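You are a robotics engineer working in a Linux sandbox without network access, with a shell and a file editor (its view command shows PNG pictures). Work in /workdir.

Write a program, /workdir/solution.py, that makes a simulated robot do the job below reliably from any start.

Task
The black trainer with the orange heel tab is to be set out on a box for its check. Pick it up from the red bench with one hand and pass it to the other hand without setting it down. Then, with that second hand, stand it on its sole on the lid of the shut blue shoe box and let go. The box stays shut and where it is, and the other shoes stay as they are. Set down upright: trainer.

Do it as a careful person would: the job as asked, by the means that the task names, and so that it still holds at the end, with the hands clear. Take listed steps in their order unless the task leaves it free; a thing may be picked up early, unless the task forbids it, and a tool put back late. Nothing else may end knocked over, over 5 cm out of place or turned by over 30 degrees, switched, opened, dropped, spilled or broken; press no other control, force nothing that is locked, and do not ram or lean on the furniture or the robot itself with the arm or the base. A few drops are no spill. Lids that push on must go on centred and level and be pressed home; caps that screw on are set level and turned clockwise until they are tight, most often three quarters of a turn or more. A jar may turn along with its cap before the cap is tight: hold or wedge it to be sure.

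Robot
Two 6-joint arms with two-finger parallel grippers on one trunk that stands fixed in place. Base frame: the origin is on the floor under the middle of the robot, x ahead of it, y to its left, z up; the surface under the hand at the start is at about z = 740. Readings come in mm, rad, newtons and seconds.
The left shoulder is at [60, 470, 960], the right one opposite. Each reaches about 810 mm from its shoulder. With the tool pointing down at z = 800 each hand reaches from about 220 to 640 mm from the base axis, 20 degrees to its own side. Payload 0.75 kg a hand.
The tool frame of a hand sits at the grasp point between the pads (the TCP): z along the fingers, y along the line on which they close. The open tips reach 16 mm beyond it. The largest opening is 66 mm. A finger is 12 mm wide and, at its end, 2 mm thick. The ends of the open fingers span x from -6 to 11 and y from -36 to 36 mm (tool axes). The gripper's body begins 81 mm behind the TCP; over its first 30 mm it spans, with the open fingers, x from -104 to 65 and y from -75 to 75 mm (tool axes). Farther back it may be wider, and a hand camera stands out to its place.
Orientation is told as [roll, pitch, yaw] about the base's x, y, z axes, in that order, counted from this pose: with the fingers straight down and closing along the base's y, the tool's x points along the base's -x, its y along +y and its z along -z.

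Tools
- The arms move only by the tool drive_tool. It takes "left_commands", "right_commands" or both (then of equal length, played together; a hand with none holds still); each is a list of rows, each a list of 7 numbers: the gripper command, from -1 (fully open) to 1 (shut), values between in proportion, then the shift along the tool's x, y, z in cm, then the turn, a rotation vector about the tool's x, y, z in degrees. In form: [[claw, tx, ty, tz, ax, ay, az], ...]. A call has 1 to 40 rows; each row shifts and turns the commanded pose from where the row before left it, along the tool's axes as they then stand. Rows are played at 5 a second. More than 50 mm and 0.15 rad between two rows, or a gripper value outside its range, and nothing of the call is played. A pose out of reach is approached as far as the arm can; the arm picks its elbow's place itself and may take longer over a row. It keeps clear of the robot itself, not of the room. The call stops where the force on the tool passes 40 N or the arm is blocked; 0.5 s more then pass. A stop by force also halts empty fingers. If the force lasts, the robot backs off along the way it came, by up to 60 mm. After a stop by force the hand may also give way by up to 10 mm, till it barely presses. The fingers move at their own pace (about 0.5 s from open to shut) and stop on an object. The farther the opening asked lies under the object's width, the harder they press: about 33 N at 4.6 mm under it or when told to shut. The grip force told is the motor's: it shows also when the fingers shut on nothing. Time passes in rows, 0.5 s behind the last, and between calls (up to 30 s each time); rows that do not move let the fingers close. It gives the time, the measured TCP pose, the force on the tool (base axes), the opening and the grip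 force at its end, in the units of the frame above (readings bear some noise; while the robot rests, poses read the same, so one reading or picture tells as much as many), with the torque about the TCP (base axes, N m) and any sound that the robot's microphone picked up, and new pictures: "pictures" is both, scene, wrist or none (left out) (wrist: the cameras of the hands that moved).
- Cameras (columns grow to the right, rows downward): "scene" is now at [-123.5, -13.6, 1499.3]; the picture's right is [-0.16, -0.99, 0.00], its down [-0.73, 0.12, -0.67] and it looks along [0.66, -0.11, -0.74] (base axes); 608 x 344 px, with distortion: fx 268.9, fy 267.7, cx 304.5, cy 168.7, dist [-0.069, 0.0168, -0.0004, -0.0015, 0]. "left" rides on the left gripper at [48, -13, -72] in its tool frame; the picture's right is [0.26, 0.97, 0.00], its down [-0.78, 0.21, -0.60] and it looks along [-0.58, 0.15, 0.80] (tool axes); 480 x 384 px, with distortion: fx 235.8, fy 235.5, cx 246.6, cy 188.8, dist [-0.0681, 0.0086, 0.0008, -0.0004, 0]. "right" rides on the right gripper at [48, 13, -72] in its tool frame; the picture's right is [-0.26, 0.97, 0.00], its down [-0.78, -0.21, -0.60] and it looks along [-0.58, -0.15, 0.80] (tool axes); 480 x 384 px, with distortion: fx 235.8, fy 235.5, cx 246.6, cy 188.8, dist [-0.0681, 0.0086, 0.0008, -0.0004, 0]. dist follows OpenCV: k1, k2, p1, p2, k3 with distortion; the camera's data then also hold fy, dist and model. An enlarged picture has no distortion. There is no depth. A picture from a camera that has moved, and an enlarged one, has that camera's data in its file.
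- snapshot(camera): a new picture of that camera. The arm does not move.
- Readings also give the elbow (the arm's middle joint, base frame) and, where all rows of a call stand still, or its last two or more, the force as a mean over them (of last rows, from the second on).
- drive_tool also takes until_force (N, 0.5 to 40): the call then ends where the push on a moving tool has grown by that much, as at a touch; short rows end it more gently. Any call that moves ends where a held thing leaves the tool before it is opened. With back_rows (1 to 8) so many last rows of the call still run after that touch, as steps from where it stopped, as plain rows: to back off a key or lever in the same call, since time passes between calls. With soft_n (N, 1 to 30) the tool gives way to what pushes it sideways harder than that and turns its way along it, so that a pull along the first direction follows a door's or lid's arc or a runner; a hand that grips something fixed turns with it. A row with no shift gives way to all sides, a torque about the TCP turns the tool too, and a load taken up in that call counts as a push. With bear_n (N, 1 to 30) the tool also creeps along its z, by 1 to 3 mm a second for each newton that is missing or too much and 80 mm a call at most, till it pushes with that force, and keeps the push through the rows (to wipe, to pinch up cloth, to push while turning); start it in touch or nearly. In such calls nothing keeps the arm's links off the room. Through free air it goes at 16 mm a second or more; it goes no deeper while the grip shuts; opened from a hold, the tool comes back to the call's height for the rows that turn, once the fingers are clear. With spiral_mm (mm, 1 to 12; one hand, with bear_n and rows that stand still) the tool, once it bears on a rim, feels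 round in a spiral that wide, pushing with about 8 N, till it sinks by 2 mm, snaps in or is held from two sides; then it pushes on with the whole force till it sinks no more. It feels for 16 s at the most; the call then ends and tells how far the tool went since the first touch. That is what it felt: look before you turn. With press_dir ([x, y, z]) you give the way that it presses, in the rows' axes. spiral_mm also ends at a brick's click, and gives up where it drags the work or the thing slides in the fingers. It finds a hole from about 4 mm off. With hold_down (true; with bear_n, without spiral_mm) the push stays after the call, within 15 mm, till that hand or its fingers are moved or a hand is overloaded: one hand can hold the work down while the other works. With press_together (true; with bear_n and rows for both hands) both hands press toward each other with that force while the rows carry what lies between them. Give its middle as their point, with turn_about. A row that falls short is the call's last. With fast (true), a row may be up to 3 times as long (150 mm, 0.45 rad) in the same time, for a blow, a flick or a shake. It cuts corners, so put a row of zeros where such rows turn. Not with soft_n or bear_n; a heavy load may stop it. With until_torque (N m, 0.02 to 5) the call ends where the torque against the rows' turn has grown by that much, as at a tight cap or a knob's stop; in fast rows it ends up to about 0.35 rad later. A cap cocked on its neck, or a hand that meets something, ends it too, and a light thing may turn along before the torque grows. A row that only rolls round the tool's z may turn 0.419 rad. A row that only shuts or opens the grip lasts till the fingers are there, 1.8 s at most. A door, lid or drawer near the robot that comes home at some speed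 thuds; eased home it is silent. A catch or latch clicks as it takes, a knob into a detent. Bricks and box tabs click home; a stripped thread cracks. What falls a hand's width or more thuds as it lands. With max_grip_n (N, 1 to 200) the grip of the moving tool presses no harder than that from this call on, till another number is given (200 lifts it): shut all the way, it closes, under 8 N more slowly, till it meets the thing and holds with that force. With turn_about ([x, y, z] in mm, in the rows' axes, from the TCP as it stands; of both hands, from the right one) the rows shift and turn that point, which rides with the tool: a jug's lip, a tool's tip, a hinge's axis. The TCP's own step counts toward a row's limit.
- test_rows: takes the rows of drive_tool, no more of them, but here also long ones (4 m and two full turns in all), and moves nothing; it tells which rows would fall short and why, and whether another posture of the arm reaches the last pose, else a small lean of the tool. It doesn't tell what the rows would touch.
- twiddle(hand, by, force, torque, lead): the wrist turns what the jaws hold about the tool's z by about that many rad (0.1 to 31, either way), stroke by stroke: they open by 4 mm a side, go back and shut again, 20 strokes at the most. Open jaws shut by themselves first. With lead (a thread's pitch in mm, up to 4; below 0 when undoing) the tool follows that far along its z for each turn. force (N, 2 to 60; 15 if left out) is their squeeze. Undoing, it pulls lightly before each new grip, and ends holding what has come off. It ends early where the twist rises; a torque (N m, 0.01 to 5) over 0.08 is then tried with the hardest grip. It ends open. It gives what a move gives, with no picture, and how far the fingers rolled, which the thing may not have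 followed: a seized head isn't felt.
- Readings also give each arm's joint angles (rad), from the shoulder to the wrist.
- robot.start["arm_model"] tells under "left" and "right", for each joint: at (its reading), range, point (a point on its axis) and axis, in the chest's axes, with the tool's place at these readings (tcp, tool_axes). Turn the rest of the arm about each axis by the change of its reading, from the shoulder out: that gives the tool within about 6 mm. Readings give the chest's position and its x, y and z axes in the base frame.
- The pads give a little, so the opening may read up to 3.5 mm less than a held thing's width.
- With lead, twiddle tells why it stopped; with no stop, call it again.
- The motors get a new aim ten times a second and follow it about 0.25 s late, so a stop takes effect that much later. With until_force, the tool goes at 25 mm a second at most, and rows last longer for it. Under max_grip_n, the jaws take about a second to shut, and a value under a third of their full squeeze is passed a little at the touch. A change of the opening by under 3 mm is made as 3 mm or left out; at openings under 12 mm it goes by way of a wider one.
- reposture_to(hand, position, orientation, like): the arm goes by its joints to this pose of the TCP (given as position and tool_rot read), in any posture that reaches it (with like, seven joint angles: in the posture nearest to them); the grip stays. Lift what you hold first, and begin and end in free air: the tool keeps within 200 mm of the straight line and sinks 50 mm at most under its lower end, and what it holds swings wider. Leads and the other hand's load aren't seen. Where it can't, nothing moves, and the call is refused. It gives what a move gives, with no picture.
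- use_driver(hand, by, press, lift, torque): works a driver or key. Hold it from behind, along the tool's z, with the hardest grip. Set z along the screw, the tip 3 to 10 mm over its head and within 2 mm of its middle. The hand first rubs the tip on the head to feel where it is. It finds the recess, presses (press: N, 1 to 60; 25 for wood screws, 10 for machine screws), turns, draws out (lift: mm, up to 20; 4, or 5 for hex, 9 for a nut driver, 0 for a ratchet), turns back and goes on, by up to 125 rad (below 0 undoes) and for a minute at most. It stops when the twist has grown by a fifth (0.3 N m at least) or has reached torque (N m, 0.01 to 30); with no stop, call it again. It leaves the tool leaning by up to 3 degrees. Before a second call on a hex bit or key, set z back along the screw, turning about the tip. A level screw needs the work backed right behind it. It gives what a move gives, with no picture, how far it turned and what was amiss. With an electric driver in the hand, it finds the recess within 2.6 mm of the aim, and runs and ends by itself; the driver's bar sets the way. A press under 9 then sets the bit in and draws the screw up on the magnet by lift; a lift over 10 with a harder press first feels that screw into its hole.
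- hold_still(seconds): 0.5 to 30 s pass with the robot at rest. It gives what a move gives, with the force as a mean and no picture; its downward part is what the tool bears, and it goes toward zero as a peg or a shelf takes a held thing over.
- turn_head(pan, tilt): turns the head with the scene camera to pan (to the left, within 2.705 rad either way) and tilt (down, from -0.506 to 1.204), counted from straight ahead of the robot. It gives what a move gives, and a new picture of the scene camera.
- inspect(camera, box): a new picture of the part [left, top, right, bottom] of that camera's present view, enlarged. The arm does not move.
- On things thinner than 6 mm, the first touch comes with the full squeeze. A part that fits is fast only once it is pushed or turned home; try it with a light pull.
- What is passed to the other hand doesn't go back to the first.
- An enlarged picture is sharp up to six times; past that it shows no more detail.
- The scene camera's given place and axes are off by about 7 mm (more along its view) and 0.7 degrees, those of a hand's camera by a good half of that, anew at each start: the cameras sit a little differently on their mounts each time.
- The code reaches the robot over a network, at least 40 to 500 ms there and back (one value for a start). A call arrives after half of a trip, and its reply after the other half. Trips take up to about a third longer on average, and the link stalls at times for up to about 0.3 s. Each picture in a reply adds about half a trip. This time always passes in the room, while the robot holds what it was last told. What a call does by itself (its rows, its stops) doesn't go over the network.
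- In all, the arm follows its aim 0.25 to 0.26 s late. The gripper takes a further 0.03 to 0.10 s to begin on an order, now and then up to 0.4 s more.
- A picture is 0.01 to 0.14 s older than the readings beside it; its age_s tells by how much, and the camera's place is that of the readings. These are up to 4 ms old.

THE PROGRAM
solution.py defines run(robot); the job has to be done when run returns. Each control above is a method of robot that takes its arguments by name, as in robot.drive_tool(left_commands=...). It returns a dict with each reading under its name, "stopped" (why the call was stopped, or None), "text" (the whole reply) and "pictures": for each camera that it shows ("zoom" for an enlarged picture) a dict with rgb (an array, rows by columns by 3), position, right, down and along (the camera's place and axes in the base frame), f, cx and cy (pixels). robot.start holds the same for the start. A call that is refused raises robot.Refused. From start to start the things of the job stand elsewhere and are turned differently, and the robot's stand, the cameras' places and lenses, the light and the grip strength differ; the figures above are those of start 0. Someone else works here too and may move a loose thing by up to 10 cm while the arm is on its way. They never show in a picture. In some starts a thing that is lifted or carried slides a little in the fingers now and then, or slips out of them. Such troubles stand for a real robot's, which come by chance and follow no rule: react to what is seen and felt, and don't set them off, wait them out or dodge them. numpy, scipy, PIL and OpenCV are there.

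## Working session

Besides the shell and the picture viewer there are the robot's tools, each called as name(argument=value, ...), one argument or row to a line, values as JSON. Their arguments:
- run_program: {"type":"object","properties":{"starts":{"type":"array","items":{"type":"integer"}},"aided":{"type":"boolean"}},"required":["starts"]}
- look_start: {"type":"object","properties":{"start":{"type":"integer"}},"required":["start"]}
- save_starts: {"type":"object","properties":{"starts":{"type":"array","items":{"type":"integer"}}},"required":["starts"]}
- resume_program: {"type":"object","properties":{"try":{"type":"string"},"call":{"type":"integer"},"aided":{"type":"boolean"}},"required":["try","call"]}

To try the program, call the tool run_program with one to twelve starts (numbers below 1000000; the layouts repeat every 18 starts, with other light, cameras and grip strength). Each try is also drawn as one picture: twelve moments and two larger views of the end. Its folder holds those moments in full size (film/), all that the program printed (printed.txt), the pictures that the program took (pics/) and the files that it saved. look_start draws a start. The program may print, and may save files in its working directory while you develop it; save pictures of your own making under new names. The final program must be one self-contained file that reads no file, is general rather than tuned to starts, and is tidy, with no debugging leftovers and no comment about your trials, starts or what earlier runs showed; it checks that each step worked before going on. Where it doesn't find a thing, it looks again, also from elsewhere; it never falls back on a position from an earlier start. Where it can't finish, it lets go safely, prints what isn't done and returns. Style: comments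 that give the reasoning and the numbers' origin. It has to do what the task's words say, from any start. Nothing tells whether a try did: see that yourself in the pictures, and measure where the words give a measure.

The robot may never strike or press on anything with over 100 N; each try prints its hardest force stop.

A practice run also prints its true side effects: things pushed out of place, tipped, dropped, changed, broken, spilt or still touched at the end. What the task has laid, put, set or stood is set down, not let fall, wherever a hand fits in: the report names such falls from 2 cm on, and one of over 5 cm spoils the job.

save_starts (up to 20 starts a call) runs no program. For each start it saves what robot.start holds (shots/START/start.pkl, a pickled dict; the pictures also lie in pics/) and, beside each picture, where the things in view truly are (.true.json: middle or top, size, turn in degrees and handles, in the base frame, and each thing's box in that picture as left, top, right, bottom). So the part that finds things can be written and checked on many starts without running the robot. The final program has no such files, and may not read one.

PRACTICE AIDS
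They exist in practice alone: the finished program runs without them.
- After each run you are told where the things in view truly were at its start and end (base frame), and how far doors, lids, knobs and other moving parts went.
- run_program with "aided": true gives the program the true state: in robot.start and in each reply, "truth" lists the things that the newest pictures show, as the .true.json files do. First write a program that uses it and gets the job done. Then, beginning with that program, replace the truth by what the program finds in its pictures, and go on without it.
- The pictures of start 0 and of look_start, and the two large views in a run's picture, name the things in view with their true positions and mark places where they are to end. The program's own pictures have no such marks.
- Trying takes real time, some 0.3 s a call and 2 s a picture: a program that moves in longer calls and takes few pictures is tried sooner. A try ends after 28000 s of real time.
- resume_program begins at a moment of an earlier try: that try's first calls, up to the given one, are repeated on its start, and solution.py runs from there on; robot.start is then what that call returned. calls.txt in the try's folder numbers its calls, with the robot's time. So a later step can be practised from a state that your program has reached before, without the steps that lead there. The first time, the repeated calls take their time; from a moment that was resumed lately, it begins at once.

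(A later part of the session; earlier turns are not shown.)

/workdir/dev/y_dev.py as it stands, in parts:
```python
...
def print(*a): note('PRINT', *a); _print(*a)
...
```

```bash
cd /workdir && wc -l solution.py && python -c "import ast;ast.parse(open('solution.py').read());print('ok')" && grep -nE "open\(|imwrite|\.save\(|pickle|truth|np\.load" solution.py; ls -d runs/04[0-2]_* | head -50; ls runs/$(ls runs | grep '^042_' | head -1); ls runs/$(ls runs | grep '^042_' | head -1)/film; cat dev/mont.py
```

```text
1104 solution.py
ok
runs/040_start10880
runs/040_start11997
runs/040_start13114
runs/040_start14231
runs/040_start2016
runs/040_start3115
runs/040_start4268
runs/040_start5331
runs/040_start6412
runs/040_start7529
runs/040_start8646
runs/040_start9763
runs/041_start108017
runs/041_start126030
runs/041_start144031
runs/041_start162032
runs/041_start180033
runs/041_start18012
runs/041_start198034
runs/041_start216035
runs/041_start36013
runs/041_start54014
runs/041_start72015
runs/041_start90016
runs/042_start234000
runs/042_start252001
runs/042_start270002
runs/042_start288003
runs/042_start306004
runs/042_start324005
runs/042_start342006
runs/042_start360007
runs/042_start378008
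runs/042_start396009
runs/042_start414010
runs/042_start432011
calls.txt
film
film.png
pics
printed.txt
solution.py
00_0s.png
01_10s.png
02_25s.png
03_37s.png
04_52s.png
05_72s.png
06_92s.png
07_107s.png
08_124s.png
09_145s.png
10_163s.png
11_174s.png
import sys
from PIL import Image, ImageDraw
out=sys.argv[1]; cols=int(sys.argv[2]); fs=sys.argv[3:]
sc=1.0
if fs[0].startswith('x'): sc=float(fs[0][1:]); fs=fs[1:]
g=1.0
if fs[0].startswith('g'): g=float(fs[0][1:]); fs=fs[1:]
ims=[Image.open(f).convert('RGB') for f in fs]
ims=[i.resize((int(i.width*sc),int(i.height*sc)),Image.LANCZOS).point(lambda v:255*(v/255)**g) for i in ims]
w=max(i.width for i in ims);h=max(i.height for i in ims)
M=Image.new('RGB',(w*cols,h*((len(ims)+cols-1)//cols)))
for k,(i,f) in enumerate(zip(ims,fs)):
    ImageDraw.Draw(i).text((3,3),'/'.join(f.split('/')[-3::2]) if f.count('/')>=2 else f,fill=(255,255,0))
    M.paste(i,(k%cols*w,k//cols*h))
M.save(out)
```

```bash
cd /workdir && for d in runs/04[0-2]_*; do cmp -s $d/solution.py solution.py || echo "DIFF $d"; done; cat runs/04[0-2]_*/printed.txt | sort | uniq -c; python -c "
from PIL import Image;import glob
print(Image.open(glob.glob('runs/042_start234000/film/11_*')[0]).size)"; python dev/mont.py /tmp/end41.png 4 x0.75 runs/041_*/film/11_*; python dev/mont.py /tmp/end42.png 4 x0.75 runs/042_*/film/11_*
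```

```text
      1 Looking again: the left hand is held up on its way.
     12 Looking again: the trainer is not where the left hand expects it.
     36 The trainer has been passed on and stands on the lid.
(640, 400)
```

View /tmp/end41.png

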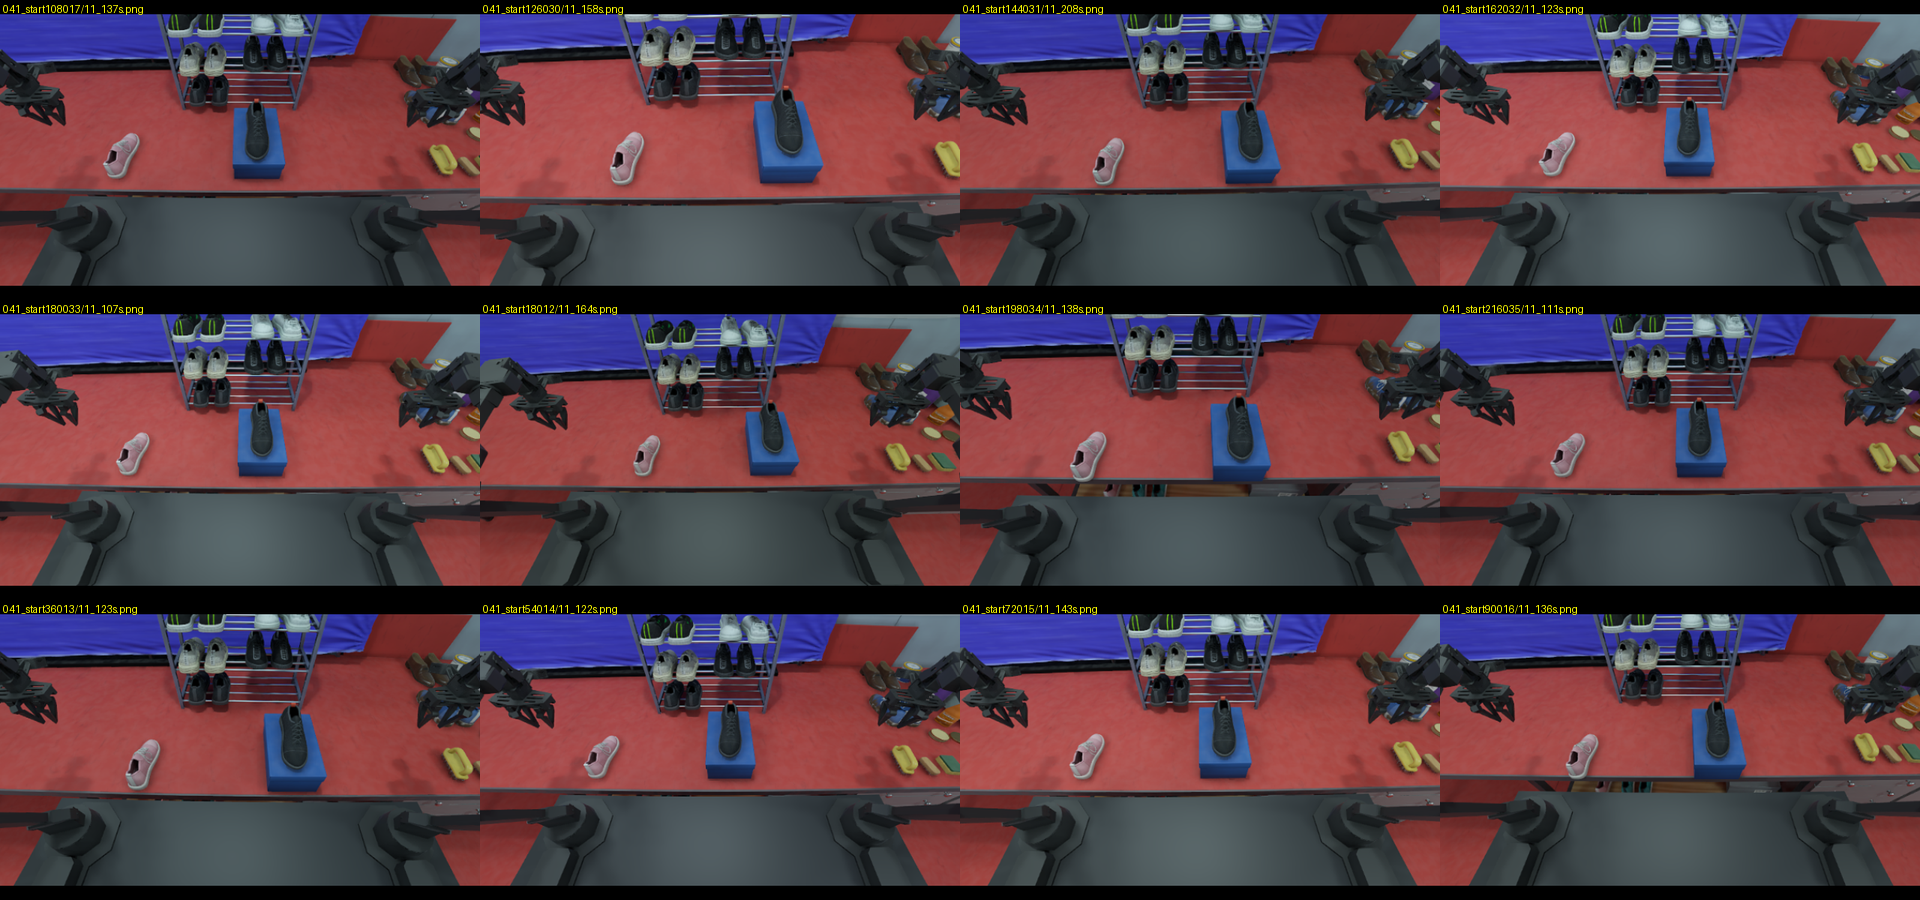

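View /tmp/end42.png

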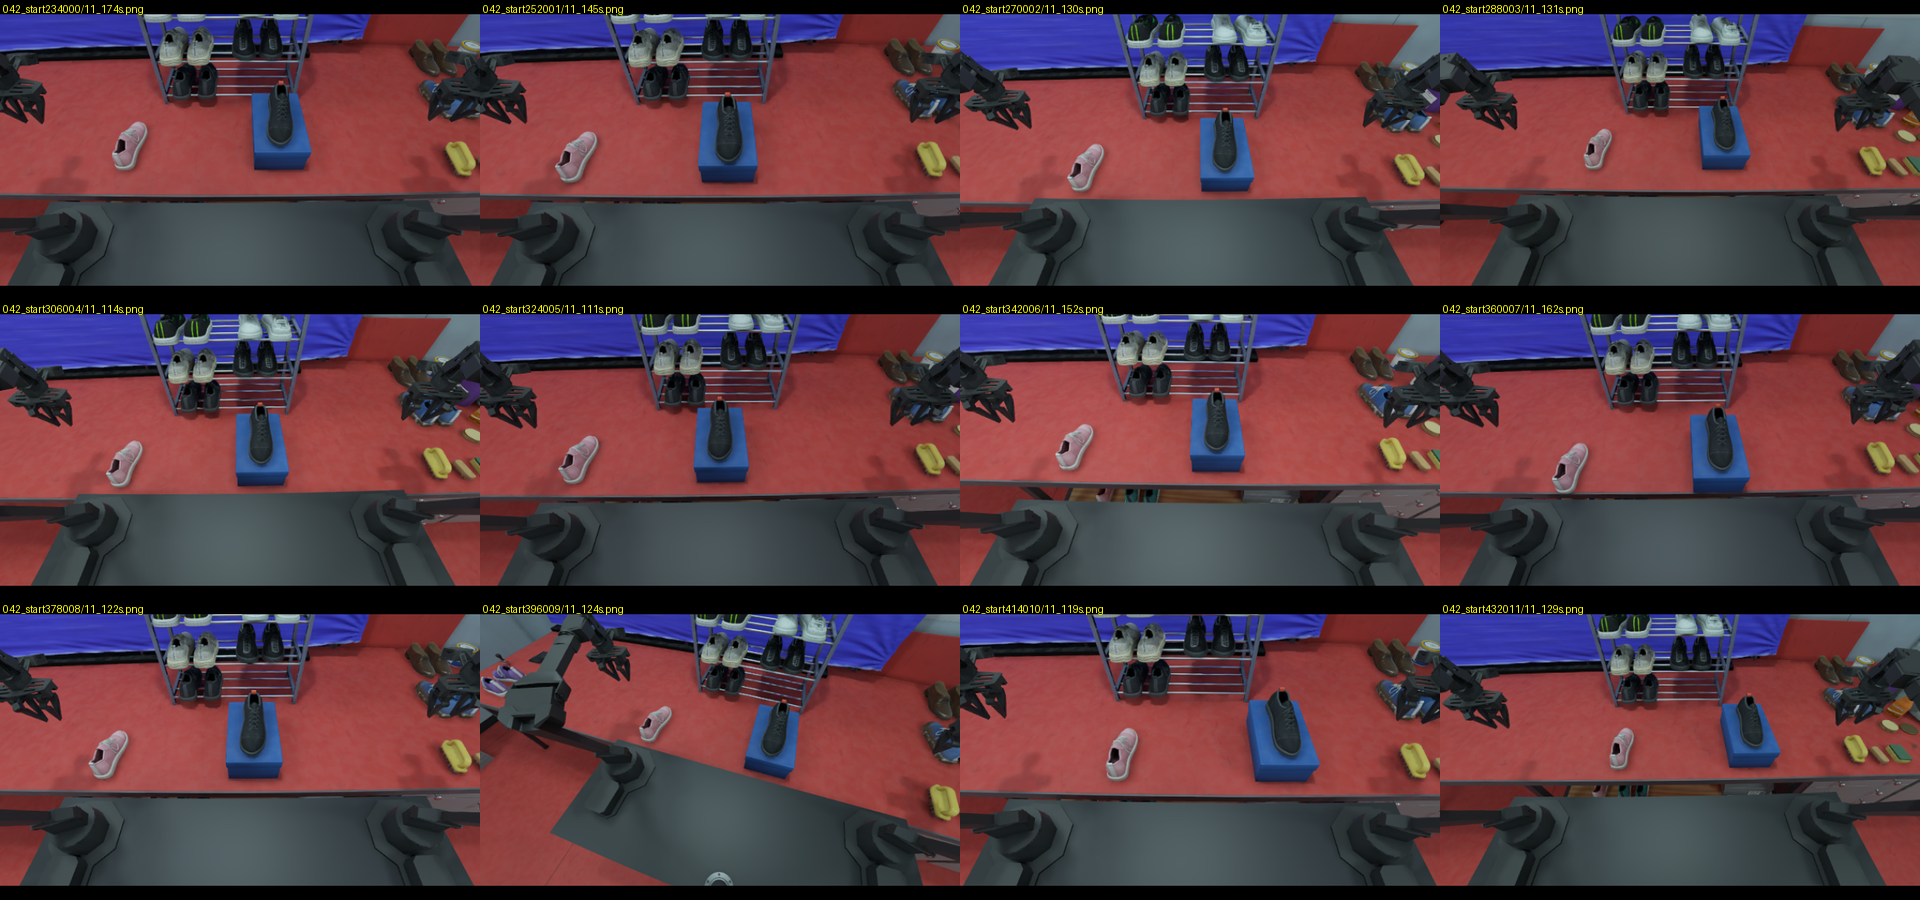

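```bash
cd /workdir && grep -c "not where" runs/04[0-2]_*/printed.txt | grep -v ":0"; echo; grep -l "not where" runs/04[0-2]_*/printed.txt | wc -l; grep -l "held up" runs/04[0-2]_*/printed.txt; grep -l "Looking again" runs/04[0-2]_*/printed.txt | wc -l
```

```text
runs/040_start10880/printed.txt:1
runs/040_start11997/printed.txt:1
runs/040_start13114/printed.txt:1
runs/040_start14231/printed.txt:1
runs/040_start4268/printed.txt:1
runs/041_start144031/printed.txt:1
runs/041_start198034/printed.txt:1
runs/041_start72015/printed.txt:1
runs/042_start234000/printed.txt:1
runs/042_start252001/printed.txt:1
runs/042_start342006/printed.txt:1
runs/042_start360007/printed.txt:1

12
runs/040_start5331/printed.txt
13
```

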